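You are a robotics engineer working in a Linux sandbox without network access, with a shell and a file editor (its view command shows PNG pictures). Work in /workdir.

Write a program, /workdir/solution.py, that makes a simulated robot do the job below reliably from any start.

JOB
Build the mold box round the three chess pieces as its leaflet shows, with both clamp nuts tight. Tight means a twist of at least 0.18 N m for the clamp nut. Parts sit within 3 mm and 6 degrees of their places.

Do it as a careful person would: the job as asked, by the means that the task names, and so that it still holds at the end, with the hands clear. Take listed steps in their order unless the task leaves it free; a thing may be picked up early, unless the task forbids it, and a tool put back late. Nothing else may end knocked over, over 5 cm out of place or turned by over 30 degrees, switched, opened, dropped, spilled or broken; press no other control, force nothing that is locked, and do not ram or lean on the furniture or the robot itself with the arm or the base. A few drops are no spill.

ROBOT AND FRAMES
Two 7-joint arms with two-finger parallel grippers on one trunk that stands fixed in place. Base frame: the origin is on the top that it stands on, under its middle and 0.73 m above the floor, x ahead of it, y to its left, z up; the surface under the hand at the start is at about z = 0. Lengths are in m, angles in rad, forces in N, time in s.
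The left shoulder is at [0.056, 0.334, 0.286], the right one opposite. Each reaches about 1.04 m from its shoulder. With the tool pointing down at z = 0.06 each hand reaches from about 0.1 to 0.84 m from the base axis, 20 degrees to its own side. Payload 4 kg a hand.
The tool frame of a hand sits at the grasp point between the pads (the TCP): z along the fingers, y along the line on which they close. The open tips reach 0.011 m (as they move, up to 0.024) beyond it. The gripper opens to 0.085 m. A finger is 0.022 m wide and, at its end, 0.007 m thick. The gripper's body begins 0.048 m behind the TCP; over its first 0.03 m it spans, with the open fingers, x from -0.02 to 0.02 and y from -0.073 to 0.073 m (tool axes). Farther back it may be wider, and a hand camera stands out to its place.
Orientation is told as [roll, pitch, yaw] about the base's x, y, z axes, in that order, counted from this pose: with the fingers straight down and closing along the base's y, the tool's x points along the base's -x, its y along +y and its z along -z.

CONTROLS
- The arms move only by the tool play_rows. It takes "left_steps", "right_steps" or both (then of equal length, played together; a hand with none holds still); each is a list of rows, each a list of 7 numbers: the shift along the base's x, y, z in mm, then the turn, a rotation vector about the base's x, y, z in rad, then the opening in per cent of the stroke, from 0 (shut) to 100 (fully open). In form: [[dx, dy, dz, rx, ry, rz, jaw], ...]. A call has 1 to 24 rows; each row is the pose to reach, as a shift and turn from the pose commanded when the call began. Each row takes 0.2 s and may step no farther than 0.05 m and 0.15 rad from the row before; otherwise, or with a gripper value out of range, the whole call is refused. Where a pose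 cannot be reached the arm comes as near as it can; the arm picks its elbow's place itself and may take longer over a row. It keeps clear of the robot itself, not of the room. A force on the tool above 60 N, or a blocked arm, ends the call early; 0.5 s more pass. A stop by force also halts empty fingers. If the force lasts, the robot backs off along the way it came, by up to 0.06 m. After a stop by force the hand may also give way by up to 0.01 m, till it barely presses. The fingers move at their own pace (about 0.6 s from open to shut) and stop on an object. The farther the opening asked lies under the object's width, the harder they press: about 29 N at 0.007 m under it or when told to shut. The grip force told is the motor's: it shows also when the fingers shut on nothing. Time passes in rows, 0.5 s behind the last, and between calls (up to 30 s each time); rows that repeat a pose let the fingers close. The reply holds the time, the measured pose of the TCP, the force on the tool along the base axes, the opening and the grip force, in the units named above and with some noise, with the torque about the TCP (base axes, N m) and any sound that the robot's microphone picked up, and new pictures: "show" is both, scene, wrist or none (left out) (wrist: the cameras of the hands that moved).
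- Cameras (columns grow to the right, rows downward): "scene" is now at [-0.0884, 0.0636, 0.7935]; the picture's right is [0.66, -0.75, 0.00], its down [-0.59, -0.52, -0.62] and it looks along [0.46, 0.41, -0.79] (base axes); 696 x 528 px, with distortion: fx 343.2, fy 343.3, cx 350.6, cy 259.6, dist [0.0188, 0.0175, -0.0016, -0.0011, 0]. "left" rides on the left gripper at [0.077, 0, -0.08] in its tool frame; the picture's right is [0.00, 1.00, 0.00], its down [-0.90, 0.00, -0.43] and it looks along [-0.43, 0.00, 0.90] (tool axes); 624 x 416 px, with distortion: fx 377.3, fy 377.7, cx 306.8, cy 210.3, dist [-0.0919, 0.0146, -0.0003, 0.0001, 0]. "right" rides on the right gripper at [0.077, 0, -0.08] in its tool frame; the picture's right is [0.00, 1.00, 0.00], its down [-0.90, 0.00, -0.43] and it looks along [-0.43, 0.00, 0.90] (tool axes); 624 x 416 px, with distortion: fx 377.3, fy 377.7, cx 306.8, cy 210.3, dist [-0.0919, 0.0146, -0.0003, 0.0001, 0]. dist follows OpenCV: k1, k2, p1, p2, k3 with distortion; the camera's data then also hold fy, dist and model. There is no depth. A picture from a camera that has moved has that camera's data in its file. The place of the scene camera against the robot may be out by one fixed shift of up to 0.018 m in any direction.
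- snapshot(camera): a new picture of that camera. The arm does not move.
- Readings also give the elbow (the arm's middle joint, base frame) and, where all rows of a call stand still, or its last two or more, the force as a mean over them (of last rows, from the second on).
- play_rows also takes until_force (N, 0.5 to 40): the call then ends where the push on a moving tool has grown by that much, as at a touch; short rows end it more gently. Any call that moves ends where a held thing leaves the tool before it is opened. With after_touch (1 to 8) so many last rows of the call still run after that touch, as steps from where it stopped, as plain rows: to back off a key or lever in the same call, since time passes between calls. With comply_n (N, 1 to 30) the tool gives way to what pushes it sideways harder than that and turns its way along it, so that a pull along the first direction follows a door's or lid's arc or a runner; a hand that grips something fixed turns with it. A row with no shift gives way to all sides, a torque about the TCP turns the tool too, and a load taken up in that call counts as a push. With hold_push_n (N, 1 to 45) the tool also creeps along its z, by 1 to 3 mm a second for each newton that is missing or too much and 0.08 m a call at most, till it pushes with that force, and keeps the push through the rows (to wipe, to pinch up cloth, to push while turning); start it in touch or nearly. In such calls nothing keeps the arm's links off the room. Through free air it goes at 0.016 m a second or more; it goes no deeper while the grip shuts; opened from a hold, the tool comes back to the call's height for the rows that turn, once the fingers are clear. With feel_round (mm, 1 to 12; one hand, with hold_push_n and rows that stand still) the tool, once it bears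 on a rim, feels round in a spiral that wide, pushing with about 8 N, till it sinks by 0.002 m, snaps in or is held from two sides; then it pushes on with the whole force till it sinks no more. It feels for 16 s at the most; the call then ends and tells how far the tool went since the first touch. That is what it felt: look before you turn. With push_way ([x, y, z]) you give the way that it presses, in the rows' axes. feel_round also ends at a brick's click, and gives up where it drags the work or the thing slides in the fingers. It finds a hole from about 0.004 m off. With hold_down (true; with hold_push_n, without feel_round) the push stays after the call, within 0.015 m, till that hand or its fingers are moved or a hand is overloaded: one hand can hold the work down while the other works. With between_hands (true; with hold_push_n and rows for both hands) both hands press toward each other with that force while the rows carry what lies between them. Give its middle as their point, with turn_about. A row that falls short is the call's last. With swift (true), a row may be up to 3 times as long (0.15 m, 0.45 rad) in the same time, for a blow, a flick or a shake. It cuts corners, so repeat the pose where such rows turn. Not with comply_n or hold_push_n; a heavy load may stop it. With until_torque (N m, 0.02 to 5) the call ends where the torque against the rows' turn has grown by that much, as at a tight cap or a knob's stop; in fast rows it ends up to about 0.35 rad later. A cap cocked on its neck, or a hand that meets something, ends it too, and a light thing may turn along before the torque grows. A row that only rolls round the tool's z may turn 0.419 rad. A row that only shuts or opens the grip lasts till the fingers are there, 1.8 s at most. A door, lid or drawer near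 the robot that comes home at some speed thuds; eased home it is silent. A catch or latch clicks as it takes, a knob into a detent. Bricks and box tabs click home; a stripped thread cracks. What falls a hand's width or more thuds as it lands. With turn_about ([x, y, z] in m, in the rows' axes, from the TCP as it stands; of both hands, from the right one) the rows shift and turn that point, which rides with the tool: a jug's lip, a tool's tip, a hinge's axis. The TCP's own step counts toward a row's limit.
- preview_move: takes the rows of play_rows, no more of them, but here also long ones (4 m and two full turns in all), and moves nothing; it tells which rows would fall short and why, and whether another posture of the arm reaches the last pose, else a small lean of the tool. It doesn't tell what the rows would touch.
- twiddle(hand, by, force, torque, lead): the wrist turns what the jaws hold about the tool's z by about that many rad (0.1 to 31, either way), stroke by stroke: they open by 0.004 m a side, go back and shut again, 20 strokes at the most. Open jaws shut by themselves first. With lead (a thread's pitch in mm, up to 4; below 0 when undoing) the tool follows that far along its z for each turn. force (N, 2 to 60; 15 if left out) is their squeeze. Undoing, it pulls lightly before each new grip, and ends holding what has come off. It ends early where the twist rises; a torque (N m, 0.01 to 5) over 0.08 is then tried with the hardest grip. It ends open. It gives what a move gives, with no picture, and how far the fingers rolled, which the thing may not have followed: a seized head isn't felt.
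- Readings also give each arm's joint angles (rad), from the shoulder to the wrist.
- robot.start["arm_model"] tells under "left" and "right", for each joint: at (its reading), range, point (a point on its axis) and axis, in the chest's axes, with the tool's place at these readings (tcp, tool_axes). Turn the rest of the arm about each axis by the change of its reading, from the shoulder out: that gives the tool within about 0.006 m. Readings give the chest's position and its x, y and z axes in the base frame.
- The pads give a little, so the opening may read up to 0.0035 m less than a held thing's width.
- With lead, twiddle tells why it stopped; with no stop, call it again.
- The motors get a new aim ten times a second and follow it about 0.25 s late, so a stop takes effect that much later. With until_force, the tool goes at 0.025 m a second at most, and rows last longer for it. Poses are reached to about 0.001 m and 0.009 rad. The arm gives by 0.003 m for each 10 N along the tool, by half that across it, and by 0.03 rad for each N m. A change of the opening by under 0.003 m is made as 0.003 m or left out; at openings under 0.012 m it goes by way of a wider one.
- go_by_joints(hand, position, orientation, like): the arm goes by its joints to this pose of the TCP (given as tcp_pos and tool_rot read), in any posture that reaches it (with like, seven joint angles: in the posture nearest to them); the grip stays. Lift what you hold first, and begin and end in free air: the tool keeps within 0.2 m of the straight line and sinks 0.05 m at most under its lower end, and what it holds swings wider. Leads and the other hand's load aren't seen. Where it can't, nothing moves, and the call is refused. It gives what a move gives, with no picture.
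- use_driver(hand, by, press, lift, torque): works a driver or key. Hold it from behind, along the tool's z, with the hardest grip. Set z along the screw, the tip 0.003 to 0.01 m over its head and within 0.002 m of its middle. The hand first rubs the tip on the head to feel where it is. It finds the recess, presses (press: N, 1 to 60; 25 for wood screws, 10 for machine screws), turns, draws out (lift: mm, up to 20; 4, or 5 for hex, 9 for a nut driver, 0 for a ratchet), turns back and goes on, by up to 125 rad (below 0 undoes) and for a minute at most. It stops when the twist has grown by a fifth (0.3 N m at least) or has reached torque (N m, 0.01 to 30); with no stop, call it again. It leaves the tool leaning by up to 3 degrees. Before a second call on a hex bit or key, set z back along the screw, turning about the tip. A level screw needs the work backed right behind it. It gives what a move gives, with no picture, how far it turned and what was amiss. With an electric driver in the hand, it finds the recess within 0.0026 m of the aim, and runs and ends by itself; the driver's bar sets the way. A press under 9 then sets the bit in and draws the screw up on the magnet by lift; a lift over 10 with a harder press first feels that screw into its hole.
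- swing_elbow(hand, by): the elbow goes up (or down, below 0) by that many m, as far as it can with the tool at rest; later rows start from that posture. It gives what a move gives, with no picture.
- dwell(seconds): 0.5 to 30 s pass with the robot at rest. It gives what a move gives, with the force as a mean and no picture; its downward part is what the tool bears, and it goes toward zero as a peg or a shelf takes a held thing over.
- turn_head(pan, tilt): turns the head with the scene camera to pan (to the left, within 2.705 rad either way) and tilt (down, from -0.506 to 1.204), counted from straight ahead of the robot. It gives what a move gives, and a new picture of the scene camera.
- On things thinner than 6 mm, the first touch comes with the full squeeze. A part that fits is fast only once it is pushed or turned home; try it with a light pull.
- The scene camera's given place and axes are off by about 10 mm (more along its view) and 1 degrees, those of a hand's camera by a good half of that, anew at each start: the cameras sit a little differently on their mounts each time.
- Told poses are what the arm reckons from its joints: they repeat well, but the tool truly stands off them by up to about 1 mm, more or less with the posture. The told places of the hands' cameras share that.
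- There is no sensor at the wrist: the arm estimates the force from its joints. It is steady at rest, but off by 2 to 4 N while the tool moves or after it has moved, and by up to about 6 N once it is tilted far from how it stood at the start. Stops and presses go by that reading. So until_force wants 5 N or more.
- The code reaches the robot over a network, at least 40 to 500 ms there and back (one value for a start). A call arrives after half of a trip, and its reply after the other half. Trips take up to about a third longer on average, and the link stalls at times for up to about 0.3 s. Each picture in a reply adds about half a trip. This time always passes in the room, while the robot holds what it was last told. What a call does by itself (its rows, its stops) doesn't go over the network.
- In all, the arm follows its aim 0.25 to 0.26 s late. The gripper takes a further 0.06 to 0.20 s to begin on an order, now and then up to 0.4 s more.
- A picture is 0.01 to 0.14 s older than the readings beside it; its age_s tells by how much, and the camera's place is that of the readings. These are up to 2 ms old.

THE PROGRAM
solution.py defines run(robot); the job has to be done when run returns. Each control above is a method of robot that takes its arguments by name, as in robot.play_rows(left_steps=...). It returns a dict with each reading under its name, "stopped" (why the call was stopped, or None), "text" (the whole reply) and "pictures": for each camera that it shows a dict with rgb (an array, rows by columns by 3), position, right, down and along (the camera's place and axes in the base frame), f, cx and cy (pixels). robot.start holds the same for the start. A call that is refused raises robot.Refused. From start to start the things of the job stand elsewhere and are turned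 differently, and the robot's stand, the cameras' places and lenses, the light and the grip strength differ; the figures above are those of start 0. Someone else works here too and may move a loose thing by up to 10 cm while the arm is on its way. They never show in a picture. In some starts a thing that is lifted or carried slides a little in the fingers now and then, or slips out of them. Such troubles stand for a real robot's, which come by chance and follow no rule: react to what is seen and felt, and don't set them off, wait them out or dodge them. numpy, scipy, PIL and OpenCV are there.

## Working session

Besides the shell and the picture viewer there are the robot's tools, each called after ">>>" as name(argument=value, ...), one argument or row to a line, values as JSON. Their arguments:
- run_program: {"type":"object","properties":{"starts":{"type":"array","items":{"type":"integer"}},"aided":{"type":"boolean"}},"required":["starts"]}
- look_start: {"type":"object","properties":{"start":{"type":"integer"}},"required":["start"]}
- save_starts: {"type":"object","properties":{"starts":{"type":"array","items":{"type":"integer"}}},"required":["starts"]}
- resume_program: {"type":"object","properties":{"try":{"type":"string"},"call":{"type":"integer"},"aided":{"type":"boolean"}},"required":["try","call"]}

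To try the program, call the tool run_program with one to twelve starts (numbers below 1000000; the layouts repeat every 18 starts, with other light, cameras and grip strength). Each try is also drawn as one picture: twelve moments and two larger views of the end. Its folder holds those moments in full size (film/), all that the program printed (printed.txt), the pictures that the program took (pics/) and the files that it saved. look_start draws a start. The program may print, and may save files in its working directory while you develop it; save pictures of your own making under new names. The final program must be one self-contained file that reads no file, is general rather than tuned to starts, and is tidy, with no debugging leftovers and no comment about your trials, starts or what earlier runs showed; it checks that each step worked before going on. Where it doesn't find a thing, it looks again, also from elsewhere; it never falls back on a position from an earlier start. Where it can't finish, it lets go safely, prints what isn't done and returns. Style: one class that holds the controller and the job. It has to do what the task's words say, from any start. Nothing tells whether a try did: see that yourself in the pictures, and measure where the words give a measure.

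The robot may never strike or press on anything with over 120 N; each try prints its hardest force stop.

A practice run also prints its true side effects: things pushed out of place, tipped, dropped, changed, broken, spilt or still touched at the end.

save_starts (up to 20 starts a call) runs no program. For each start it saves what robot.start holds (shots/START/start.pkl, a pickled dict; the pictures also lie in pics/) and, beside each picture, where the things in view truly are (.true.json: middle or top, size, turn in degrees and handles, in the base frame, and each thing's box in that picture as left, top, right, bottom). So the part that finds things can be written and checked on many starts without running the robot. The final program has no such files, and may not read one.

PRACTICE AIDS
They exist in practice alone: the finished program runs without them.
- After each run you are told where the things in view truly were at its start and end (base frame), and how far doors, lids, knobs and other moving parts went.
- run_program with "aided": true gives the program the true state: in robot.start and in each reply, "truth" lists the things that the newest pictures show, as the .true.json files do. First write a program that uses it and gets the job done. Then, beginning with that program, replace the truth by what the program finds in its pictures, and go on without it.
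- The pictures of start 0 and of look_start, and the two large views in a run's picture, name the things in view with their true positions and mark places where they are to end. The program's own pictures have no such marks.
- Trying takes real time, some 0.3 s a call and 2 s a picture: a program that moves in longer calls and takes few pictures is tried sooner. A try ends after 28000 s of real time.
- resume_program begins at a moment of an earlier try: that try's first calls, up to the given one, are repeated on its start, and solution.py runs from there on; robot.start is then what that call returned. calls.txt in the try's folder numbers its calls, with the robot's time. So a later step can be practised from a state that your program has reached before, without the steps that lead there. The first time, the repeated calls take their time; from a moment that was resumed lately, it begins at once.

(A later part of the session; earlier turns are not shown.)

```bash
cd /workdir; cat src/30_arm.py
```

```text
# ----------------------------------------------------------------------------
# Gripper and arm
# ----------------------------------------------------------------------------

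HANDS = ("left", "right")
STROKE = 0.085
CAMERA_AT = np.array([0.077, 0.0, -0.08])
CAMERA_LOOKS = np.array([-0.43, 0.0, 0.903])


def tip_reach(opening):
    """How far the finger tips stand beyond the TCP."""
    return np.sqrt(0.0575 ** 2 - (opening / 2 - 0.0057) ** 2) - 0.033


def gripper_boxes(opening):
    """The gripper as boxes (middle, half size) in the tool frame; the fingers come first."""
    inner, tip = opening * 500, tip_reach(opening) * 1000
    finger = [(11, inner, inner + 7.5, tip - 38, tip), (8, inner + 7, inner + 14, tip - 40, tip - 9),
              (14, inner, inner + 32, tip - 58, tip - 38)]
    spans = [(-x, x, side * a, side * b, low, high) for x, a, b, low, high in finger for side in (-1, 1)]
    spans += [(-20, 20, -max(66, inner + 32), max(66, inner + 32), -95, min(tip - 58, -40)),
              (-45, 45, -45, 45, -330, -80), (-62, -38, -18, 18, -112, -68),
              (40, 104, -20, 20, -115, -70), (40, 95, -48, 48, -162, -132)]
    spans = np.array(spans).reshape(-1, 3, 2) / 1000
    return spans.mean(2), np.abs(np.diff(spans)[..., 0]) / 2


def finger_mesh(opening):
    middles, halves = (1000 * array[:6] for array in gripper_boxes(opening))
    return joined(*(block(h[0] + 1, h[1] + 0.5, m[2] - h[2], m[2] + h[2] + 1, m[0], m[1], colour=BLACK)
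                    for m, h in zip(middles, halves)))


def box_gap(pose, boxes, cloud, within=0.04):
    """The least distance, up to `within`, between points and boxes that ride on a pose."""
    middles, halves = boxes
    points = carry(inverse(pose), cloud)
    near = (points > (middles - halves).min(0) - within) & (points < (middles + halves).max(0) + within)
    beyond = np.abs(points[near.all(1)][:, None] - middles) - halves
    gaps = np.linalg.norm(np.maximum(beyond, 0), axis=2) + np.minimum(beyond.max(2), 0)
    return gaps.min(initial=within)


def lowest(pose, boxes):
    middles, halves = boxes
    return (carry(pose, middles)[:, 2] - halves @ np.abs(pose[2, :3])).min()


def tool_rotation(yaw, pitch=0.0, roll=0.0):
    return Rotation.from_euler("xyz", (roll, pitch, yaw)).as_matrix() @ TOOL_DOWN


def tool_angles(pose):
    """Roll, pitch and yaw as the robot tells them."""
    return Rotation.from_matrix(pose[:3, :3] @ TOOL_DOWN).as_euler("xyz")


def arm_of(model, chest):
    points = carry(chest, model["point"])
    axes = np.array(model["axis"]) @ chest[:3, :3].T
    tool = chest @ pose_of(model["tcp"], Rotation.from_matrix(np.array(model["tool_axes"]).T).as_matrix())
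    return SimpleNamespace(at=np.array(model["at"]), limits=np.array(model["range"]), points=points,
                           axes=axes / np.linalg.norm(axes, axis=1)[:, None], tool=tool, shoulder=points[1])


def forward(arm, joints):
    """The tool's pose and its Jacobian."""
    rotation, shift, points, axes = np.eye(3), np.zeros(3), [], []
    for point, axis, angle in zip(arm.points, arm.axes, joints - arm.at):
        points.append(rotation @ point + shift)
        axes.append(rotation @ axis)
        rotation = rotation @ turn(axis * angle)
        shift = points[-1] - rotation @ point
    tool = pose_of(shift, rotation) @ arm.tool
    return tool, np.vstack([np.cross(axes, tool[:3, 3] - np.array(points)).T, np.array(axes).T])


def follow(arm, joints, pose, rounds, mobility=np.ones(7)):
    """The joints that reach a pose by the least motion, or None."""
    for _ in range(rounds):
        tool, jacobian = forward(arm, joints)
        error = np.r_[pose[:3, 3] - tool[:3, 3], cv2.Rodrigues(pose[:3, :3] @ tool[:3, :3].T)[0][:, 0]]
        if np.abs(error).max() < 0.001:
            return joints
        jacobian = jacobian * mobility
        step = jacobian.T @ np.linalg.solve(jacobian @ jacobian.T + 1e-4 * np.eye(6), error)
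        joints = joints + step * min(1, 0.6 / np.abs(step).max())
    return None


def slack(arm, joints):
    """How far the joints are from their ends; a nearly straight elbow counts as an end."""
    if joints is None:
        return -1.0
    return min((joints - arm.limits[:, 0]).min(), (arm.limits[:, 1] - joints).min(), (joints[3] - 0.2) / 2)


def upright_posture(arm, pose):
    """The joints for a pose with the elbow up, or None."""
    wrist = pose[:3, 3] - pose[:3, 2] * np.linalg.norm(arm.points[5] - arm.tool[:3, 3]) - arm.shoulder
    if not 0.235 < np.linalg.norm(wrist) < 0.735:
        return None
    bearing, way = np.arctan2(wrist[1], wrist[0]), np.sign(arm.axes[0, 2])
    seed = [way * bearing, 0.6, 0, 1.6, 0, 0.95, np.pi - way * (bearing - tool_angles(pose)[2])]
    joints = follow(arm, np.array(seed), pose, 25, np.array([1, 1, 0, 1, 1, 1, 1]))
    return None if joints is None else (joints + np.pi) % (2 * np.pi) - np.pi


def route(start, goal, height, extra_turn, pivot=None):
    """Poses up to a height, across (straight, or round a pivot) and down to the goal."""
    first, last = tool_angles(start), tool_angles(goal)
    last[2] = first[2] + (last[2] - first[2] + np.pi) % (2 * np.pi) - np.pi + extra_turn
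    a, b = (np.r_[pose[:2, 3], max(height, pose[2, 3])] for pose in (start, goal))
    path = line(start, pose_of(a, start[:3, :3]))
    count = int(max(np.linalg.norm(b - a) / 0.012, np.abs(last - first).max() / 0.06)) + 1
    for t in np.arange(1, count + 1) / count:
        at = a + t * (b - a)
        if pivot is not None:
            u, v = (complex(*(end[:2] - pivot[:2])) for end in (a, b))
            spot = np.exp(np.log(u) + t * (np.log(v) - np.log(u)))
            at[:2] = pivot[:2] + [spot.real, spot.imag]
        path.append(pose_of(at, tool_rotation(*(first + t * (last - first))[::-1])))
    return path + line(path[-1], goal)[1:]


def between(a, b, t):
    rotation = turn(t * turn_vector(b[:3, :3] @ a[:3, :3].T)) @ a[:3, :3]
    return pose_of(a[:3, 3] + t * (b[:3, 3] - a[:3, 3]), rotation)


def step_between(a, b):
    """The shift and the turn from one pose to another, in base axes."""
    return np.r_[b[:3, 3] - a[:3, 3], turn_vector(b[:3, :3] @ a[:3, :3].T)]


def line(start, goal):
    step = step_between(start, goal)
    count = int(max(np.linalg.norm(step[:3]) / 0.012, np.linalg.norm(step[3:]) / 0.06)) + 1
    return [between(start, goal, t) for t in np.arange(count + 1) / count]


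def paced(path, stride, eased):
    """One pose per row along a path, at most `stride` m and 0.125 rad apart."""
    steps = np.array([step_between(a, b) for a, b in zip(path, path[1:])])
    cost = np.maximum(np.linalg.norm(steps[:, :3], axis=1) / stride, np.linalg.norm(steps[:, 3:], axis=1) / 0.125)
    marks = np.r_[0, np.cumsum(cost + 1e-6)]
    speeds = np.ones(int(np.ceil(marks[-1])))
    if eased:
        speeds = np.r_[0.4, speeds, 0.4]
    places = np.interp(np.cumsum(speeds) / speeds.sum() * marks[-1], marks, np.arange(len(path)))
    lows = np.minimum(places.astype(int), len(path) - 2)
    return [between(path[k], path[k + 1], at - k) for k, at in zip(lows, places)]


def rod(a, b, radius):
    """Points on a rod with round ends."""
    k = np.arange(100) + 0.5
    ring = np.sqrt(1 - (1 - k / 50) ** 2)
    ball = radius * np.c_[ring * np.cos(2.4 * k), ring * np.sin(2.4 * k), 1 - k / 50]
    return (np.linspace(a, b, int(np.linalg.norm(np.subtract(a, b)) / 0.03) + 2)[:, None] + ball).reshape(-1, 3)


def trunk_cloud(arms):
    """Points on the trunk, the mast and the arms' columns."""
    return np.vstack([rod((0, 0, 0), (0, 0, 0.3), 0.055), rod((-0.05, 0, 0.3), (-0.05, 0, 0.8), 0.04)]
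                     + [rod(arm.points[0] * [1, 1, 0], arm.shoulder - 0.04 * UP, 0.055) for arm in arms]
                     + [rod(arm.shoulder, arm.shoulder, 0.075) for arm in arms])


def aimed_tool(target, distance, yaw, slant):
    """The tool's pose when its camera has the target a little above the middle of its picture."""
    sight = np.array([-0.3, 0.0, 0.954])
    rotation = tool_rotation(yaw, 0.305 - slant)
    return pose_of(target - rotation @ (distance * sight + CAMERA_AT), rotation)


def grasps_of(kind, lean):
    """Poses of the tool in a part's frame, as (spin, how far off its middle, pose)."""
    for hold, spin in product(kind.holds, range(kind.spins)):
        rotation = tool_rotation(2 * np.pi * spin / kind.spins, lean)
        pose = pose_of(hold - rotation[:, 2] * (tip_reach(kind.width) - kind.deep), rotation)
        low = lowest(pose, gripper_boxes(kind.width))
        yield spin, abs(hold[0]), shifted(pose, UP * max(0, kind.floor - low))
```

```bash
cd /workdir; cat src/40_vision.py
```

```text
# ----------------------------------------------------------------------------
# Vision. A body is a pair (mesh, pose); a view is a picture without distortion.
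# ----------------------------------------------------------------------------

# The mix of red, green and blue that falls off at the rim of each colour.
EDGE_KEYS = {BLUE: (-1, 0, 1), WHITE: (1, 0, 0), PURPLE: (0.8, -1, 0.2), GREEN: (-0.5, 1, -0.5),
             IVORY: (1, 0, -1), YELLOW: (1, 0, -1), ORANGE: (1, -0.5, -0.5), WOOD: (1, 0, -1),
             PAPER: (0.2, 0.2, 0.2), SHINY: (0, 0, 0)}
# Least hue, greatest hue and least saturation.
HUES = {BLUE: (205, 240, 0.3), PURPLE: (246, 290, 0.22), GREEN: (105, 160, 0.2), IVORY: (32, 58, 0.12),
        YELLOW: (32, 58, 0.16), ORANGE: (15, 44, 0.62), WOOD: (18, 45, 0.2)}
# BLENDS[a, b]: a thing of colour a can't be made out next to one of colour b; the last column is the table.
BLENDS = np.eye(PAPER + 1, PAPER + 2, dtype=bool)
BLENDS[:, [STEEL, BLACK, PAPER]] = True
BLENDS[np.ix_([IVORY, YELLOW, WOOD], [IVORY, YELLOW, ORANGE, WOOD])] = BLENDS[ORANGE, YELLOW] = True


def colour_cast(rgb):
    """The commonest near-grey of a picture, as a share of its green."""
    pixels = cv2.blur(rgb.astype("f4"), (5, 5))[::4, ::4].reshape(-1, 3)
    pixels = pixels[(pixels.min(1) > 35) & (pixels.max(1) < 240)]
    casts, cast = np.log(pixels / pixels[:, 1:2]), np.zeros(3)
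    for radius in (0.22, 0.12, 0.07, 0.05, 0.04):
        near = casts[np.linalg.norm(casts - cast, axis=1) < radius]
        if len(near) > 50:
            cast = np.median(near, axis=0)
    return np.exp(cast)


def view_of(picture, cast):
    height, width = picture["rgb"].shape[:2]
    f, border = picture["f"], np.array([28, 18])
    lens = np.array([[f, 0, picture["cx"]], [0, picture.get("fy", f), picture["cy"]], [0, 0, 1]])
    centre = lens[:2, 2] + border
    u, v = cv2.initUndistortRectifyMap(
        lens, np.array(picture.get("dist", np.zeros(5)), float), None,
        np.array([[f, 0, centre[0]], [0, f, centre[1]], [0, 0, 1]]),
        (width + 2 * border[0], height + 2 * border[1]), cv2.CV_32FC1)
    rgb = cv2.remap((picture["rgb"] / cast).astype("f4"), u, v, cv2.INTER_CUBIC, borderMode=cv2.BORDER_REPLICATE)
    axes = np.array([picture["right"], picture["down"], picture["along"]]).T
    told = pose_of(picture["position"], Rotation.from_matrix(axes).as_matrix())
    hsv = cv2.cvtColor(cv2.GaussianBlur(np.maximum(rgb, 0), (0, 0), 0.9) / 255, cv2.COLOR_RGB2HSV)
    return SimpleNamespace(rgb=rgb, hsv=hsv, f=f, centre=centre, told=told, pose=told, fingers=[],
                           valid=(u > 1) & (u < width - 2) & (v > 1) & (v < height - 2))


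def grown(mask, pixels):
    return cv2.dilate(mask.astype("u1"), np.ones((2 * pixels + 1,) * 2)) > 0


def paper_mask(view):
    """Where a picture is bright and has print on it."""
    grey = view.rgb.mean(2)
    blank = cv2.morphologyEx(grey, cv2.MORPH_CLOSE, np.ones((7, 7)))
    bright = blank > 1.35 * np.percentile(grey[view.valid], 30)
    printed = grown(bright & (grey < 0.7 * blank), 14) & bright & (view.hsv[..., 1] < 0.3)
    return ~grown(~grown(printed, 8), 8) & view.valid


def colour_mask(view, colour):
    if colour == PAPER:
        return paper_mask(view)
    low, high, vivid = HUES[colour]
    hue, saturation, value = np.moveaxis(view.hsv, 2, 0)
    return (hue > low) & (hue < high) & (saturation > vivid) & (saturation * value > 0.035) & view.valid


def flatten(view, points):
    """Pixels of points in the camera's frame."""
    return points[..., :2] / np.maximum(points[..., 2:], 1e-3) * view.f + view.centre


def project(view, points):
    return flatten(view, carry(inverse(view.pose), points))


def on_level(view, pixel, z):
    ray = view.pose[:3, :3] @ np.r_[(np.asarray(pixel) - view.centre) / view.f, 1]
    return view.pose[:3, 3] + ray * (z - view.pose[2, 3]) / min(ray[2], -0.05)


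def sample(image, pixels):
    grid = pixels.astype("f4")
    return cv2.remap(image.astype("f4", copy=False), grid[..., 0], grid[..., 1], cv2.INTER_LINEAR)


def front_faces(view, bodies):
    """The triangles that face the camera, in its frame, and their colours."""
    corners = np.concatenate([carry(inverse(view.pose) @ pose, mesh.points)[mesh.faces] for mesh, pose in bodies])
    front = np.linalg.det(corners) < -1e-14
    return corners[front], np.concatenate([mesh.colours for mesh, _ in bodies])[front]


def first_hit(view, corners, pixels):
    """For each pixel the nearest triangle (or -1) and its depth."""
    flat = flatten(view, corners)
    near = np.flatnonzero(((flat.max(1) >= pixels.min(0)) & (flat.min(1) <= pixels.max(0))).all(1)
                          | (corners[..., 2].min(1) < 0.001))
    if not len(near):
        return np.full(len(pixels), -1), np.full(len(pixels), np.inf)
    rays = np.c_[(pixels - view.centre) / view.f, np.ones(len(pixels))].astype("f4")
    maps = np.linalg.inv(corners[near]).astype("f4")
    a, b, c = (rays @ maps[:, :, k].T for k in range(3))
    nearness = (a + b + c) * ((a >= 0) & (b >= 0) & (c >= 0))
    best = nearness.max(1)
    return np.where(best > 0, near[nearness.argmax(1)], -1), 1 / np.maximum(best, 1e-6)


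def silhouette(view, bodies):
    mask = np.zeros(view.valid.shape, "u1")
    if bodies:
        corners = front_faces(view, bodies)[0]
        corners = corners[corners[..., 2].min(1) > 0.01]
        for triangle in np.round(flatten(view, corners) * 8).astype("i4"):
            cv2.fillConvexPoly(mask, triangle, 1, shift=3)
    return mask > 0


def outline(view, mesh, pose, others, count=260):
    """Points on a body's rim that are in sight, with the outward normal in the picture."""
    points = carry(inverse(view.pose) @ pose, mesh.points)
    front = np.linalg.det(points[mesh.faces]) < 0
    a, b, face, other = mesh.edges.T
    rim = (front[face] != front[other]) & (np.minimum(points[a, 2], points[b, 2]) > 0.03)
    rim &= np.isin(mesh.colours[face], list(EDGE_KEYS))
    a, b, colour = np.where(front[face], a, b)[rim], np.where(front[face], b, a)[rim], mesh.colours[face[rim]]
    run = flatten(view, points[b]) - flatten(view, points[a])
    length = np.hypot(*run.T) + 1e-9
    spacing = np.clip(length.sum() / (3 * count), 1.5, 5.0)
    along = np.arange(spacing / 2, length.sum(), spacing)
    k = np.searchsorted(np.cumsum(length), along)
    t = 1 + (along - np.cumsum(length)[k]) / length[k]
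    t = (t * points[a[k], 2] / (t * points[a[k], 2] + (1 - t) * points[b[k], 2]))[:, None]
    spots = points[a[k]] * (1 - t) + points[b[k]] * t
    pixels = flatten(view, spots)
    inside = ((pixels > 5) & (pixels < np.array(view.valid.shape[::-1]) - 6)).all(1)
    k, spots, pixels = k[inside], spots[inside], pixels[inside]
    normals, seen = np.c_[-run[k, 1], run[k, 0]] / length[k, None], np.ones(len(k), bool)
    if len(k):
        corners, colours = front_faces(view, [(mesh, pose)] + others + view.fingers)
        colours = np.r_[colours, -1]
        seen = first_hit(view, corners, pixels + 0.05 * normals)[1] > spots[:, 2] - 0.001
        for offset in (-2, -1, 1, 3):
            beside = pixels + offset * normals
            there = colours[first_hit(view, corners, beside)[0]]
            seen &= there == colour[k] if offset < 0 else ~BLENDS[colour[k], there]
            seen &= view.valid[beside[:, 1].astype(int), beside[:, 0].astype(int)]
    return SimpleNamespace(points=carry(inverse(pose) @ view.pose, spots[seen]), pixels=pixels[seen],
                           normals=normals[seen], colours=colour[k][seen])


def find_edges(view, rim, reach):
    """How far along its normal each rim point has an edge in the picture, and how clear that is."""
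    steps = np.arange(-reach - 1.5, reach + 1.51, 0.5)
    lines = rim.pixels[:, None] + steps[:, None] * rim.normals[:, None]
    sideways = (rim.normals[:, ::-1] * [1, -1])[:, None]
    profiles = np.mean([sample(view.rgb, lines + side * sideways) for side in (-1.2, 0, 1.2)], axis=0)
    profiles = (profiles[:, 1:] + profiles[:, :-1]) / 2
    key = np.einsum("nsc,nc->ns", profiles, np.array([EDGE_KEYS[colour] for colour in rim.colours]))
    light = np.where(rim.colours[:, None] == PAPER, 1, profiles.sum(2) + 1)
    # This is nought where only the shading changes.
    drop = (key[:, :-3] * light[:, 3:] - key[:, 3:] * light[:, :-3]) / light.mean(1, keepdims=True)
    change = np.linalg.norm(profiles[:, :-3] - profiles[:, 3:], axis=2) / 2
    drop = np.where(rim.colours[:, None] == SHINY, change, drop)
    before, here, after, offsets = drop[:, :-2], drop[:, 1:-1], drop[:, 2:], steps[3:-3]
    peaks = np.where((here >= before) & (here > after), here, 0)
    best = np.arange(len(key)), (peaks * np.exp(-0.5 * (offsets / reach) ** 2)).argmax(1)
    bend = np.minimum(before[best] - 2 * here[best] + after[best], -1e-6)
    offset = offsets[best[1]] + np.clip(0.25 * (before[best] - after[best]) / bend, -0.25, 0.25)
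    return offset, np.clip((peaks[best] - 3) / 8, 0, 1)


def fit(views, mesh, pose, doubt, others=(), reaches=(8, 4, 2.5), axes=None):
    """Moves a body till its rim lies on the edges in the pictures.

    doubt: how far it may be from `pose` (three shifts and three turns, about the pose `axes`).
    The result's support is the share of the rim that the pictures bear out.
    """
    axes = pose_of(pose[:3, 3]) if axes is None else axes
    local, state = inverse(axes) @ pose, np.zeros(7)
    scale = np.r_[doubt, 0.25]
    result = SimpleNamespace(pose=pose, support=0.0, count=0, miss=np.inf)
    for reach in reaches:
        rows, offsets, weights = [], [], []
        for view in views:
            rim = outline(view, mesh, result.pose, list(others))
            if len(rim.pixels):
                offset, weight = find_edges(view, rim, reach)
                seen = carry(inverse(view.pose) @ result.pose, rim.points)
                pull = np.c_[rim.normals, -(rim.normals * seen[:, :2]).sum(1) / seen[:, 2]] * view.f / seen[:, 2:]
                pull = pull @ (view.pose[:3, :3].T @ axes[:3, :3])
                lever = carry(inverse(axes) @ result.pose, rim.points) - state[:3]
                rows.append(np.c_[pull, np.cross(lever, pull), rim.colours != WHITE])
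                offsets.append(offset - state[6] * (rim.colours != WHITE))
                weights.append(weight)
        if sum(map(len, rows)) < 12:
            return SimpleNamespace(pose=pose, support=0.0, count=0, miss=np.inf)
        rows, offsets, weights = np.vstack(rows) * scale, np.concatenate(offsets), np.concatenate(weights)
        trust, step = min(1.0, 60 / len(rows)) / 0.3 ** 2, np.zeros(7)
        for width in np.geomspace(reach, max(0.5, reach / 5), 5):
            robust = trust * weights / (1 + ((offsets - rows @ step) / width) ** 2) ** 2
            step = np.linalg.solve((rows.T * robust) @ rows + np.eye(7), (rows.T * robust) @ offsets - state / scale)
        state = state + step * scale
        misses = np.abs(offsets - rows @ step)
        result = SimpleNamespace(pose=axes @ nudge(state[:6]) @ local, count=len(rows),
                                 support=np.mean((misses < 1.0) & (weights > 0.2)),
                                 miss=np.mean(np.where(weights > 0.2, np.minimum(misses, 2), 2)))
    return result


def doubt_of(level, height, tilt, yaw):
    """Doubts in mm and degrees as the six numbers that `fit` takes."""
    return np.r_[np.array([level, level, height]) / 1000, np.radians([tilt, tilt, yaw])]


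def agreement(view, mesh, pose, others=()):
    """How well a body's colour fills just its shape in a picture, and the share of it that is in sight."""
    points = carry(inverse(view.pose) @ pose, mesh.points)
    if points[:, 2].max() < 0.05:
        return 0.0, 0.0
    size = np.array(view.valid.shape[::-1])
    flat = np.clip(flatten(view, points), -size, 2 * size)
    step = max(np.sqrt(np.ptp(flat, axis=0).prod() / 900), 1)
    grid = np.dstack(np.meshgrid(*(np.arange(low - 3 * step, high + 3 * step, step)
                                   for low, high in zip(flat.min(0), flat.max(0)))))
    pixels, own = grid.reshape(-1, 2), front_faces(view, [(mesh, pose)])[0]
    shape = first_hit(view, own, pixels)[0] >= 0
    corners, colours = front_faces(view, [(mesh, pose)] + list(others) + view.fingers)
    hit = first_hit(view, corners, pixels)[0]
    colour, there = mesh.colours[0], np.r_[colours, -1][hit]
    valid = sample(view.valid, grid).ravel() > 0.9
    mine = (hit >= 0) & (hit < len(own)) & (there == colour) & valid
    round_it = grown(shape.reshape(grid.shape[:2]), 3).ravel() & ~mine & ~BLENDS[colour, there] & valid
    coloured = sample(colour_mask(view, colour), grid).ravel() > 0.5
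    return ((coloured & mine).sum() / max((mine | coloured & round_it).sum(), 1),
            mine.sum() / max(shape.sum(), 1))


def search(views, kind, others=()):
    """The level pose at which a kind's pattern agrees best with the pictures, and how well (up to 1)."""
    pattern, fields, layers = kind.pattern, [], []
    for view in views:
        known = view.valid & ~silhouette(view, list(others) + view.fingers)
        fields.append(np.dstack([(2.0 * colour_mask(view, kind.colour) - 1) * known, known]).astype("f4"))
    xs, ys = np.arange(-0.3, 0.95, pattern.cell), np.arange(-1.1, 1.1, pattern.cell)
    for z in np.unique(pattern.points[:, 2]):
        ground = np.dstack(np.meshgrid(xs, ys, z))
        total = sum(sample(field, project(view, ground)) for view, field in zip(views, fields))
        layers.append((total[..., 0] / np.maximum(total[..., 1], 1), pattern.points[:, 2] == z))
    half = int(np.linalg.norm(pattern.points[:, :2], axis=1).max() / pattern.cell) + 1
    best = (None, -np.inf)
    for yaw in np.radians(np.arange(0, 180 if len(layers) == 1 else 360, 4)):
        u, v = np.round(pattern.points @ turn((0, 0, yaw))[:2].T / pattern.cell).astype(int).T + half
        scores = 0
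        for layer, rows in layers:
            kernel = np.zeros((2 * half + 1,) * 2, "f4")
            np.add.at(kernel, (v[rows], u[rows]), pattern.weights[rows])
            scores = scores + cv2.filter2D(layer, -1, kernel, borderType=cv2.BORDER_CONSTANT)
        row, column = np.unravel_index(scores.argmax(), scores.shape)
        if scores[row, column] > best[1]:
            best = (flat_pose(xs[column], ys[row], 0, yaw), scores[row, column])
    return best


def blobs(view, colour, bodies):
    """The middles of patches of a colour, of a small part's size, that the bodies don't account for."""
    alike = [body for body in bodies if BLENDS[colour, body[0].colours[0]]]
    mask = colour_mask(view, colour) & ~grown(silhouette(view, alike + view.fingers), 3)
    stats, middles = cv2.connectedComponentsWithStats(grown(~grown(~mask, 1), 1).astype("u1"))[2:]
    found = []
    for area, middle in zip(stats[1:, cv2.CC_STAT_AREA], middles[1:]):
        distance = np.linalg.norm(on_level(view, middle, 0.02) - view.pose[:3, 3])
        if distance < 0.6 and 0.012 < np.sqrt(area) * distance / view.f < 0.07:
            found.append(middle)
    return found


def turned_by_grooves(view, pose):
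    """A post's pose, turned so that its grooves lie where the picture has them, and how plain that is."""
    patch = np.array([(x, y, 69) for x in (6.2, 7.2, 8.2) for y in (-1.5, 0, 1.5)]) / 1000
    turns = [pose @ flat_pose(0, 0, 0, k * np.pi / 2) for k in range(4)]
    top = np.median(sample(view.rgb, project(view, carry(pose, patch - [0.0072, 0, 0]))[None])[0], axis=0)
    unlike = np.array([np.linalg.norm(sample(view.rgb, project(view, carry(way, patch))[None])[0] - top, axis=1).mean()
                       for way in turns]) / (np.linalg.norm(top) + 1)
    pairs = np.log(unlike + 0.03) + np.log(np.roll(unlike, -1) + 0.03)
    return turns[pairs.argmax()], pairs.max() - np.sort(pairs)[-2]


def has_bore(view, pose):
    """Whether the top of a nut at this pose is darker in its middle."""
    bore, ring = (np.median(sample(view.rgb, project(view, carry(pose, np.c_[circle(radius), np.full(32, 14)] / 1000))[None])
                            .sum(2)) for radius in (1.8, 8))
    return bore < 0.7 * ring


def recognise(view, pixel, names, z, others):
    """The upright small part that best explains the patch round a pixel, as (kind, pose), or None."""
    options = []
    for name in names:
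        kind = KINDS[name]
        spot = on_level(view, pixel, z + kind.cloud[:, 2].mean())
        for yaw in (0, 0.52, 1.05) if name == "post" else (0,):
            doubt = doubt_of(8, 0.2, 0.05, 15 if name == "post" else 0.01)
            result = fit([view], kind.mesh, flat_pose(*spot[:2], z, yaw), doubt, others, (10, 5, 2.5))
            if name == "nut":
                result = fit([view], kind.face, result.pose, doubt, others, (4, 3, 2.5))
            score, in_sight = agreement(view, kind.mesh, result.pose, others)
            if in_sight < 0.6 or score < 0.65 or result.support < 0.4:
                continue
            if name != "nut":
                options.append((score - 0.15 * result.miss, name, result.pose))
            elif result.support > 0.65 and has_bore(view, result.pose):
                return name, result.pose
    return max(options, key=lambda option: option[0])[1:] if options else None


def shows_wall(view, wall, others):
    """Whether a wall's top edge is where it should be, or None where it is hidden."""
    kind = KINDS[wall.kind]
    points = carry(wall.pose, np.linspace(-0.85, 0.85, 21)[:, None] * [kind.half[0], 0, 0] + 2 * kind.middle)
    pixels = project(view, points)
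    depths = first_hit(view, front_faces(view, others + view.fingers)[0], pixels)[1]
    seen = (sample(view.valid, pixels[None])[0] > 0.9) & (depths > carry(inverse(view.pose), points)[:, 2] - 0.002)
    return bool(sample(grown(colour_mask(view, ORANGE), 1), pixels[None])[0, seen].mean() > 0.4) if seen.sum() > 8 else None


def shows_part(view, part, others):
    """Whether a picture from close above bears out a loose part's pose, which is refined by it."""
    if "wall" in part.kind:
        return shows_wall(view, part, others) is not False
    result = fit([view], KINDS[part.kind].face, part.pose, doubt_of(1.2, 0.3, 0.1, 1), others, (6, 3, 2.5))
    if result.support > 0.6:
        part.pose = result.pose
    return result.support > 0.4 or result.count < 30


def fit_rack(views, pose, others):
    """The rack and the walls in it, or nothing. Of its four ways round, one has the walls on the vivid orange."""
    options = []
    for k in range(4):
        rack = pose @ flat_pose(0, 0, 0, k * np.pi / 2)
        for reaches in ((10, 5), (4, 2.5)):
            walls = [thing_of(kind, rack @ flat_pose(0, y / 1000, RACK_FLOOR / 1000)) for kind, y in RACK_SLOTS]
            bodies = [body_of(wall) for wall in walls]
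            result = fit(views, KINDS["rack"].mesh, rack, doubt_of(8, 0.3, 0.1, 4), others + bodies, reaches)
            rack = result.pose
        vivid = np.concatenate([view.hsv[..., 1][silhouette(view, bodies) & view.valid] for view in views])
        if result.support > 0.5 and len(vivid):
            options.append((vivid.mean(), [thing_of("rack", rack)] + walls))
    return max(options, key=lambda option: option[0], default=(0, []))[1]


def fit_frame(views, pose, others):
    result = fit(views, KINDS["frame"].mesh, shifted(pose, 0.012 * UP), doubt_of(8, 5, 6, 4), others, (12, 8, 4, 2.5))
    return [thing_of("frame", result.pose)] if result.support > 0.5 else []


def solve_mounts(sightings, guess):
    """The base's pose and each camera's true pose on its told one, and the error that is left.

    sightings: (hand, the camera's told pose, the base's pose as that camera saw it).
    """
    hands = sorted({hand for hand, _, _ in sightings})
    corners = np.c_[rectangle(0.1, 0.05), np.zeros(4)]

    def unpack(x):
        return (guess @ flat_pose(x[0], x[1], 0, x[2]),
                {hand: nudge(x[3 + 6 * k:9 + 6 * k]) for k, hand in enumerate(hands)})

    def errors(x):
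        base, mounts = unpack(x)
        return np.array([carry(told @ mounts[hand] @ seen, corners) - carry(base, corners)
                         for hand, told, seen in sightings])

    def residuals(x):
        return np.r_[errors(x).ravel() / 0.001, x[3:] / np.tile([0.006, 0.006, 0.01, 0.01, 0.01, 0.01], len(hands))]

    x = least_squares(residuals, np.zeros(3 + 6 * len(hands)), x_scale=0.01).x
    return (*unpack(x), np.linalg.norm(errors(x), axis=2).mean(1).max())
```

```bash
cd /workdir; sed -n 1,420p src/50_class.py
```

```text
# ----------------------------------------------------------------------------
# The job
# ----------------------------------------------------------------------------

FLIGHT = 0.112          # the least height of the hand and its load on their way, above the studs
HIGH = 0.42             # a height from which the arm may go by its joints, above the leaflets
LEANS = np.radians([0, 10, 20, 30, 40, 50])
TOUCH = 9               # N that end a careful descent
KIT_RADIUS = 0.55       # how far from the base the kit's parts are looked for
PITCH = 1.0             # mm a turn, of the studs' thread
SNUG, TIGHT = 0.12, 0.3  # N m
SETBACKS = 14           # how many steps may go wrong before the job is given up


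class MoldBoxBuilder:
    """The controller and the job. A step that goes wrong raises RuntimeError and is tried anew."""

    def __init__(self, robot):
        self.robot = robot
        self.readings = dict(robot.start)
        chest = pose_of(robot.start["chest position"], np.array(robot.start["chest axes"]).T)
        self.arms = {hand: arm_of(robot.start["arm_model"][hand], chest) for hand in HANDS}
        self.trunk = trunk_cloud(self.arms.values())
        self.parked = {hand: self.arm_cloud(hand) for hand in HANDS}
        self.jaws = {hand: STROKE for hand in HANDS}
        self.casts = {camera: [] for camera in HANDS + ("scene",)}
        self.mounts = {}
        self.active = None
        self.load = None
        self.base = None
        self.tight = False
        self.things, self.spots = [], []
        self.overview, self.album = [], []
        self.steps = leaflet_steps()
        self.seats = [seat for step in self.steps for seat in step]

    # ---- Controller ----

    def call(self, control, **arguments):
        try:
            reply = getattr(self.robot, control)(**arguments)
        except self.robot.Refused as refusal:
            raise RuntimeError(f"{control} was refused: {refusal}") from refusal
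        self.readings.update(reply)
        return reply

    def tool(self, hand):
        return pose_of(self.readings[hand + "_tcp_pos"], tool_rotation(*self.readings[hand + "_tool_rot"][::-1]))

    def joints(self, hand):
        return np.array(self.readings[hand + "_joint angles"])

    def width(self, hand):
        return self.readings[hand + "_gripper_width"]

    def play(self, hand, poses, **options):
        """Plays one row for each pose; tells whether the hand got to the last."""
        for batch in np.array_split(np.array(poses), (len(poses) + 23) // 24):
            steps = [step_between(self.tool(hand), pose) * [1000, 1000, 1000, 1, 1, 1] for pose in batch]
            rows = [[*map(float, step), float(100 * self.jaws[hand] / STROKE)] for step in steps]
            stopped = self.call("play_rows", **{hand + "_steps": rows}, **options)["stopped"]
            if stopped or (np.abs(step_between(self.tool(hand), batch[-1])) > [0.005] * 3 + [0.04] * 3).any():
                return False
        return True

    def follow_path(self, hand, path, stride=0.03):
        return self.play(hand, paced(path, stride, True) + path[-1:])

    def move(self, hand, goal, stride=0.03):
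        return self.follow_path(hand, line(self.tool(hand), goal), stride)

    def descend(self, hand, goal, stride=0.005):
        """Goes straight to a pose, or to where the hand or its load first bears on something."""
        return self.play(hand, paced(line(self.tool(hand), goal), stride, False), until_force=TOUCH)

    def set_jaws(self, hand, opening):
        self.jaws[hand] = min(opening, STROKE)
        self.play(hand, [self.tool(hand)] * 2)

    def lowest_point(self, hand, pose):
        low = lowest(pose, gripper_boxes(self.load_width(hand)))
        if self.load:
            low = min(low, carry(pose @ self.load.grip, KINDS[self.load.kind].mesh.points)[:, 2].min())
        return low

    def load_width(self, hand):
        return KINDS[self.load.kind].width if self.load else self.jaws[hand]

    def rise(self, hand):
        """Takes the hand straight up to the height of flight."""
        pose = self.tool(hand)
        short = FLIGHT - self.lowest_point(hand, pose)
        if short > 0.002:
            self.move(hand, shifted(pose, UP * short), 0.015)

    def arm_cloud(self, hand):
        tool, elbow = self.tool(hand), self.readings[hand + "_elbow"]
        wrist = carry(tool, (0, 0, -0.31))
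        return np.vstack([rod(self.arms[hand].shoulder, elbow, 0.07), rod(elbow, wrist, 0.06),
                          rod(wrist, carry(tool, (0, 0, -0.08)), 0.11)])

    def cloud(self, hand, without=(), above=-1.0):
        """Points on all that a hand could run into while the other one is parked."""
        points = np.vstack([carry(thing.pose, KINDS[thing.kind].cloud) for thing in self.things
                            if not any(thing is other for other in without)]
                           + [self.trunk, self.parked[HANDS[hand == "left"]]])
        return points[points[:, 2] > above]

    def passable(self, hand, path, cloud):
        """Whether the joints can follow a path with the hand and its load clear of everything."""
        arm, joints, boxes = self.arms[hand], self.joints(hand), gripper_boxes(self.load_width(hand))
        least = min(slack(arm, joints) - 0.01, 0.05)
        for pose in path:
            joints = follow(arm, joints, pose, 6)
            if slack(arm, joints) < least:
                return False
        gaps = [box_gap(pose, boxes, cloud) for pose in path[::2] + path[-1:]]
        if self.load:
            kind = KINDS[self.load.kind]
            box = kind.middle[None], kind.half[None]
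            gaps = np.minimum(gaps, [box_gap(pose @ self.load.grip, box, cloud) for pose in path[::2] + path[-1:]])
        return min(gaps) >= min(0.012, gaps[0] - 0.002, gaps[-1] - 0.002)

    def find_route(self, hand, goal):
        start, cloud = self.tool(hand), self.cloud(hand, above=FLIGHT - 0.01)
        floor = max(pose[2, 3] + FLIGHT - self.lowest_point(hand, pose) for pose in (start, goal))
        for height, extra_turn, pivot in product((floor, floor + 0.07, floor + 0.19), (0, 2 * np.pi, -2 * np.pi),
                                                 (None, self.arms[hand].shoulder)):
            path = route(start, goal, height, extra_turn, pivot)
            if self.passable(hand, path, cloud):
                return path
        return None

    def resting_pose(self, hand, bearing, radius, yaw):
        return pose_of(self.arms[hand].shoulder * [1, 1, 0] + [radius * np.cos(bearing), radius * np.sin(bearing), HIGH],
                       tool_rotation(yaw))

    def go_by_joints(self, hand, pose):
        self.call("go_by_joints", hand=hand, position=pose[:3, 3].tolist(), orientation=tool_angles(pose).tolist(),
                  like=upright_posture(self.arms[hand], pose).tolist())

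    def unwind(self, hand, goal):
        """Goes high up and from there, by the joints, to an easy posture on the goal's side."""
        pose, shoulder = self.tool(hand), self.arms[hand].shoulder
        bearings = [np.arctan2(*(carry(end, (0, 0, -0.31)) - shoulder)[1::-1]) for end in (pose, goal)]
        if pose[2, 3] < HIGH - 0.02:
            high = self.resting_pose(hand, bearings[0], 0.4, tool_angles(pose)[2])
            self.follow_path(hand, self.find_route(hand, high) or route(pose, high, 0, 0))
        if self.tool(hand)[2, 3] > HIGH - 0.03:
            self.go_by_joints(hand, self.resting_pose(hand, bearings[1], 0.4, bearings[1] + np.pi))

    def travel(self, hand, goal):
        """Takes a hand through free air to a pose, with the other hand parked."""
        if self.active not in (None, hand):
            self.park(self.active)
        self.active = hand
        self.rise(hand)
        for _ in range(3):
            path = self.find_route(hand, goal)
            arrived = path is not None and self.follow_path(hand, path, 0.03 if self.load else 0.045)
            self.check_load(hand)
            if arrived:
                if abs(self.joints(hand)[2]) > 0.5:
                    self.call("swing_elbow", hand=hand, by=0.3)
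                return
            self.unwind(hand, goal)
        raise RuntimeError(f"the {hand} hand found no way")

    def park(self, hand):
        bearing = 1.6 if hand == "left" else -1.6
        goal, self.active = self.resting_pose(hand, bearing, 0.27, bearing + np.pi), None
        self.rise(hand)
        self.unwind(hand, goal)
        if self.tool(hand)[2, 3] > HIGH - 0.03:
            self.go_by_joints(hand, goal)
        self.parked[hand] = self.arm_cloud(hand)

    def strain(self, hand, pose, opening, cloud, least=0.001):
        """How awkward a pose is for the joints and how cramped; infinite where it can't be had."""
        margin = slack(self.arms[hand], upright_posture(self.arms[hand], pose))
        if margin < 0.08:
            return np.inf
        gap = box_gap(pose, gripper_boxes(opening), cloud)
        return 0.08 / margin + 0.004 / gap if gap > least else np.inf

    def effort(self, hand, pose):
        """How far a hand has to go and to turn for a pose."""
        turning = np.abs(upright_posture(self.arms[hand], pose) - self.joints(hand)).max()
        return 0.06 * turning + (0.3 if self.active not in (None, hand) else 0)

    # ---- Looking ----

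    def look(self, camera, picture=None):
        picture = picture or self.robot.snapshot(camera=camera)["pictures"][camera]
        self.casts[camera].append(colour_cast(picture["rgb"]))
        view = view_of(picture, np.median(self.casts[camera], axis=0))
        view.camera, view.pose = camera, view.told @ self.mounts.get(camera, np.eye(4))
        if camera in HANDS:
            view.fingers = [(finger_mesh(self.width(camera)), self.tool(camera))]
        return view

    def look_round(self):
        """Pictures of the whole table from the head."""
        return [self.look("scene", self.call("turn_head", pan=pan, tilt=1.0)["pictures"]["scene"])
                for pan in (0.75, 0.0, -0.75)]

    def bodies(self, *without):
        if self.load:
            self.load.pose = self.tool(self.active) @ self.load.grip
        return [body_of(thing) for thing in self.things + [self.load]
                if thing and not any(thing is other for other in without)]

    def vantages(self, hand, target, distance, avoid, aslant):
        """Poses from which a hand's camera sees a point, best first, unlike the yaws to avoid."""
        cloud, found = self.cloud(hand, above=FLIGHT - 0.01), []
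        for slant in sorted((0.0, 0.3, -0.3, 0.6, -0.6, 0.9, -0.9), key=lambda slant: abs(slant - aslant)):
            for yaw in np.arange(0.15, 2 * np.pi, np.pi / 8):
                pose = aimed_tool(target, distance * (1 + 0.4 * slant ** 2), yaw, slant)
                cost = self.strain(hand, pose, STROKE, cloud, 0.02)
                sight = carry(pose, CAMERA_AT) - target
                along = np.clip((cloud - target) @ sight / (sight @ sight), 0, 1)[:, None]
                if (cost < np.inf and self.lowest_point(hand, pose) > FLIGHT
                        and np.linalg.norm(cloud - target - along * sight, axis=1).min() > 0.025):
                    cost += sum(np.exp(3 * np.cos(yaw - other) - 3) for other in avoid)
                    found.append((cost + abs(slant - aslant) + self.effort(hand, pose), pose))
            if len(found) >= 10:
                break
        return sorted(found, key=lambda option: option[0])

    def look_at(self, target, distance, hands=None, avoid=(), aslant=0.0):
        """A picture of a point from the hand that is best placed for it, or None."""
        options = [(cost, hand, pose) for hand in hands or ([self.active] if self.load else self.mounts)
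                   for cost, pose in self.vantages(hand, target, distance, avoid, aslant)[:2]]
        loaded = self.load
        for _, hand, pose in sorted(options, key=lambda option: option[0])[:2]:
            try:
                self.travel(hand, pose)
                return self.look(hand)
            except RuntimeError as trouble:
                if loaded and not self.load:
                    raise
                print(trouble)
        return None

    def fit_base(self, views, pose, doubt, reaches=(8, 4, 2.5)):
        """Fits the base together with the posts and the frame on it; other things only hide some of it."""
        seats = [seat for seat in self.seats if seat.part and seat.kind in ("post", "frame")]
        mesh = joined(KINDS["base"].mesh, *(moved(KINDS[seat.kind].mesh, seat.pose) for seat in seats))
        return fit(views, mesh, pose, doubt, self.bodies(self.base, *(seat.part for seat in seats)), reaches)

    def find_base(self, view):
        """The base's pose as one picture shows it, from afar or with a camera yet to be calibrated."""
        pose = search([view], KINDS["base"], [body_of(thing) for thing in self.things if thing.kind == "leaflet"])[0]
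        results = []
        for yaw in (0, np.pi):
            result = self.fit_base([view], pose @ flat_pose(0, 0, 0, yaw), doubt_of(12, 12, 1, 4), (16, 12, 6))
            results.append(self.fit_base([view], result.pose, doubt_of(5, 5, 2, 2), (6, 3, 2.5)))
        return min(results, key=lambda result: result.miss)

    def calibrate(self):
        """Finds how each hand's camera sits on its mount, from looks at the base from all round."""
        sightings, self.album = [], []
        for hand in HANDS:
            yaws = []
            for along in (0.05, -0.05, 0.03, -0.03, 0.0, 0.0):
                view = self.look_at(carry(self.base.pose, (along, 0, 0)), 0.27 + 0.01 * len(yaws), [hand], yaws)
                if view is None:
                    break
                yaws.append(tool_angles(self.tool(hand))[2])
                result = self.find_base(view)
                if result.support > 0.7:
                    self.album.append(view)
                    sightings.append((hand, view.told, inverse(view.pose) @ result.pose))
                    self.base.pose = flat_pose(*result.pose[:2, 3], 0, yaw_of(result.pose))
                if sum(sighting[0] == hand for sighting in sightings) == 4:
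                    break
        if len(sightings) < 3:
            raise RuntimeError("the mold base was not seen well enough")
        self.base.pose, self.mounts, error = solve_mounts(sightings, self.base.pose)
        if error > 0.002:
            self.mounts = {}
            raise RuntimeError("the looks at the mold base don't agree")
        for view in self.album:
            view.pose = view.told @ self.mounts[view.camera]

    def get_bearings(self):
        """Finds the leaflets and the base from the head, then calibrates the hand cameras."""
        for hand in HANDS:
            self.move(hand, shifted(self.tool(hand), UP * (HIGH - self.tool(hand)[2, 3])))
            self.park(hand)
        self.things, self.overview = [], self.look_round()
        for _ in range(4):
            pose, score = search(self.overview, KINDS["leaflet"], self.bodies())
            if score < 0.6:
                break
            self.things.append(thing_of("leaflet", pose))
        pose, score = search(self.overview, KINDS["base"], self.bodies())
        if score < 0.25:
            raise RuntimeError("the mold base is not in sight")
        self.base = thing_of("base", pose)
        self.things.append(self.base)
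        self.calibrate()

    def known(self, kind):
        return [thing for thing in self.things if thing.kind == kind]

    def forget(self, thing):
        self.things = [other for other in self.things if other is not thing]

    def notice(self, view):
        """Brings the small loose parts up to date with a picture."""
        for colour, names in SMALL_PARTS.items():
            for part in [part for name in names for part in self.loose(name)]:
                distance = np.linalg.norm(middle_of(part) - view.pose[:3, 3])
                score, in_sight = agreement(view, *body_of(part), self.bodies(part))
                if in_sight < 0.7 or (score > 0.6 and distance > 1.1 * part.seen_from) or distance > 0.6:
                    continue
                pixel = project(view, carry(part.pose, KINDS[part.kind].cloud.mean(0)))
                found = recognise(view, pixel, names, part.pose[2, 3], self.bodies(part))
                if found:
                    self.adopt(part, view, *found)
                elif score < 0.5 or (distance < 0.3 and not part.sure):
                    self.forget(part)
            for pixel in blobs(view, colour, self.bodies()):
                found = recognise(view, pixel, names, 0.0, self.bodies())
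                if (found and apart(found[1], self.base.pose) < KIT_RADIUS
                        and all(apart(found[1], thing.pose) > 0.018 for thing in self.things)):
                    self.things.append(thing_of(None, np.eye(4)))
                    self.adopt(self.things[-1], view, *found)

    def adopt(self, part, view, kind, pose):
        """Takes over what a picture shows of a part. It is sure once a close look bears out an earlier one."""
        distance = np.linalg.norm(pose[:3, 3] - view.pose[:3, 3])
        part.sure = distance < 0.3 and apart(part.pose, pose) < 0.006
        if kind == "post":
            pose, plain = turned_by_grooves(view, pose)
            part.sure &= plain > 0.4
        part.kind, part.pose, part.seen_from = kind, pose, distance

    def loose(self, kind):
        return [thing for thing in self.known(kind) if not any(thing is seat.part for seat in self.seats)]

    def lookouts(self, centre):
        """Points of the table to look at, nearest to a centre first."""
        points = [centre * [1, 1, 0] + [0.2 * i, 0.24 * j, 0] for i, j in product(range(-3, 4), repeat=2)]
        points = [point for point in points if point[0] > 0.02 and np.linalg.norm(point[:2] - centre[:2]) < 0.6]
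        return sorted(points, key=lambda point: np.linalg.norm(point - centre))

    def locate(self, name, views):
        """Finds the rack or the frame roughly in some pictures, then measures it from two sides."""
        kind = KINDS[name]
        pose, score = search(views, kind, self.bodies())
        if score < 0.3:
            return
        views, yaws = [], []
        for _ in range(2):
            view = self.look_at(pose[:3, 3], 0.33, avoid=yaws)
            if view is not None:
                views.append(view)
                yaws.append(tool_angles(self.tool(view.camera))[2])
        pose, score = search(views, kind, self.bodies()) if views else (None, 0)
        if score > 0.4:
            self.things += (fit_rack if name == "rack" else fit_frame)(views, pose, self.bodies())
        self.album += views

    def survey(self):
        """Looks over the table round the base till all the kit is found."""
        for name in ("frame", "rack"):
            self.locate(name, self.overview + self.album)
        for view in self.album:
            self.notice(view)
        for target in self.lookouts(self.base.pose[:3, 3])[1:]:
            if all(len(self.known(seat.kind)) >= sum(other.kind == seat.kind for other in step)
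                   for step in self.steps for seat in step):
                break
            self.scan(target, 0.42)
        for leaflet in self.known("leaflet"):
            result = fit(self.album, *body_of(leaflet), doubt_of(20, 0.5, 0.3, 4), self.bodies(leaflet), (24, 12, 6, 3))
            if result.support > 0.35:
                leaflet.pose = result.pose

    def scan(self, target, distance, avoid=()):
        """Looks at a point of the table for whatever is still missing."""
        view = self.look_at(target, distance, avoid=avoid)
        if view is not None:
            self.album.append(view)
            for name in ("frame", "rack"):
                if not self.known(name) and not (self.load and self.load.kind == name):
                    self.locate(name, [view])
            self.notice(view)

    def seek(self, kind, centre):
        """Looks for a part, near where it was first, then farther off and from other sides."""
        for distance in (0.36, 0.3):
            for target in self.lookouts(centre):
                self.scan(target, distance, [tool_angles(self.tool(self.active))[2]] if self.active else [])
                if self.loose(kind):
                    return
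        raise RuntimeError(f"no {kind} was found")

    def track_base(self, view, guess=None):
        """Brings the base's pose, and that of the parts on it, up to date; tells whether it was seen."""
        result = self.fit_base([view], self.base.pose if guess is None else guess, doubt_of(2, 0.4, 0.1, 1))
        if result.support < 0.55 or result.count < 40:
            return False
        pose = flat_pose(*result.pose[:2, 3], 0, yaw_of(result.pose))
        for part in (seat.part for seat in self.seats if seat.part):
            part.pose = pose @ inverse(self.base.pose) @ part.pose
        self.base.pose = pose
        return True

    def watch_base(self, yaws):
        """A picture of the whole base, unlike the yaws given; the base is searched for if it has been moved."""
        for distance in (0.3, 0.36, 0.42):
            view = self.look_at(self.base.pose[:3, 3], distance, avoid=yaws)
            if view is not None:
                yaws.append(tool_angles(self.tool(view.camera))[2])
                if self.track_base(view) or self.track_base(view, self.find_base(view).pose):
```

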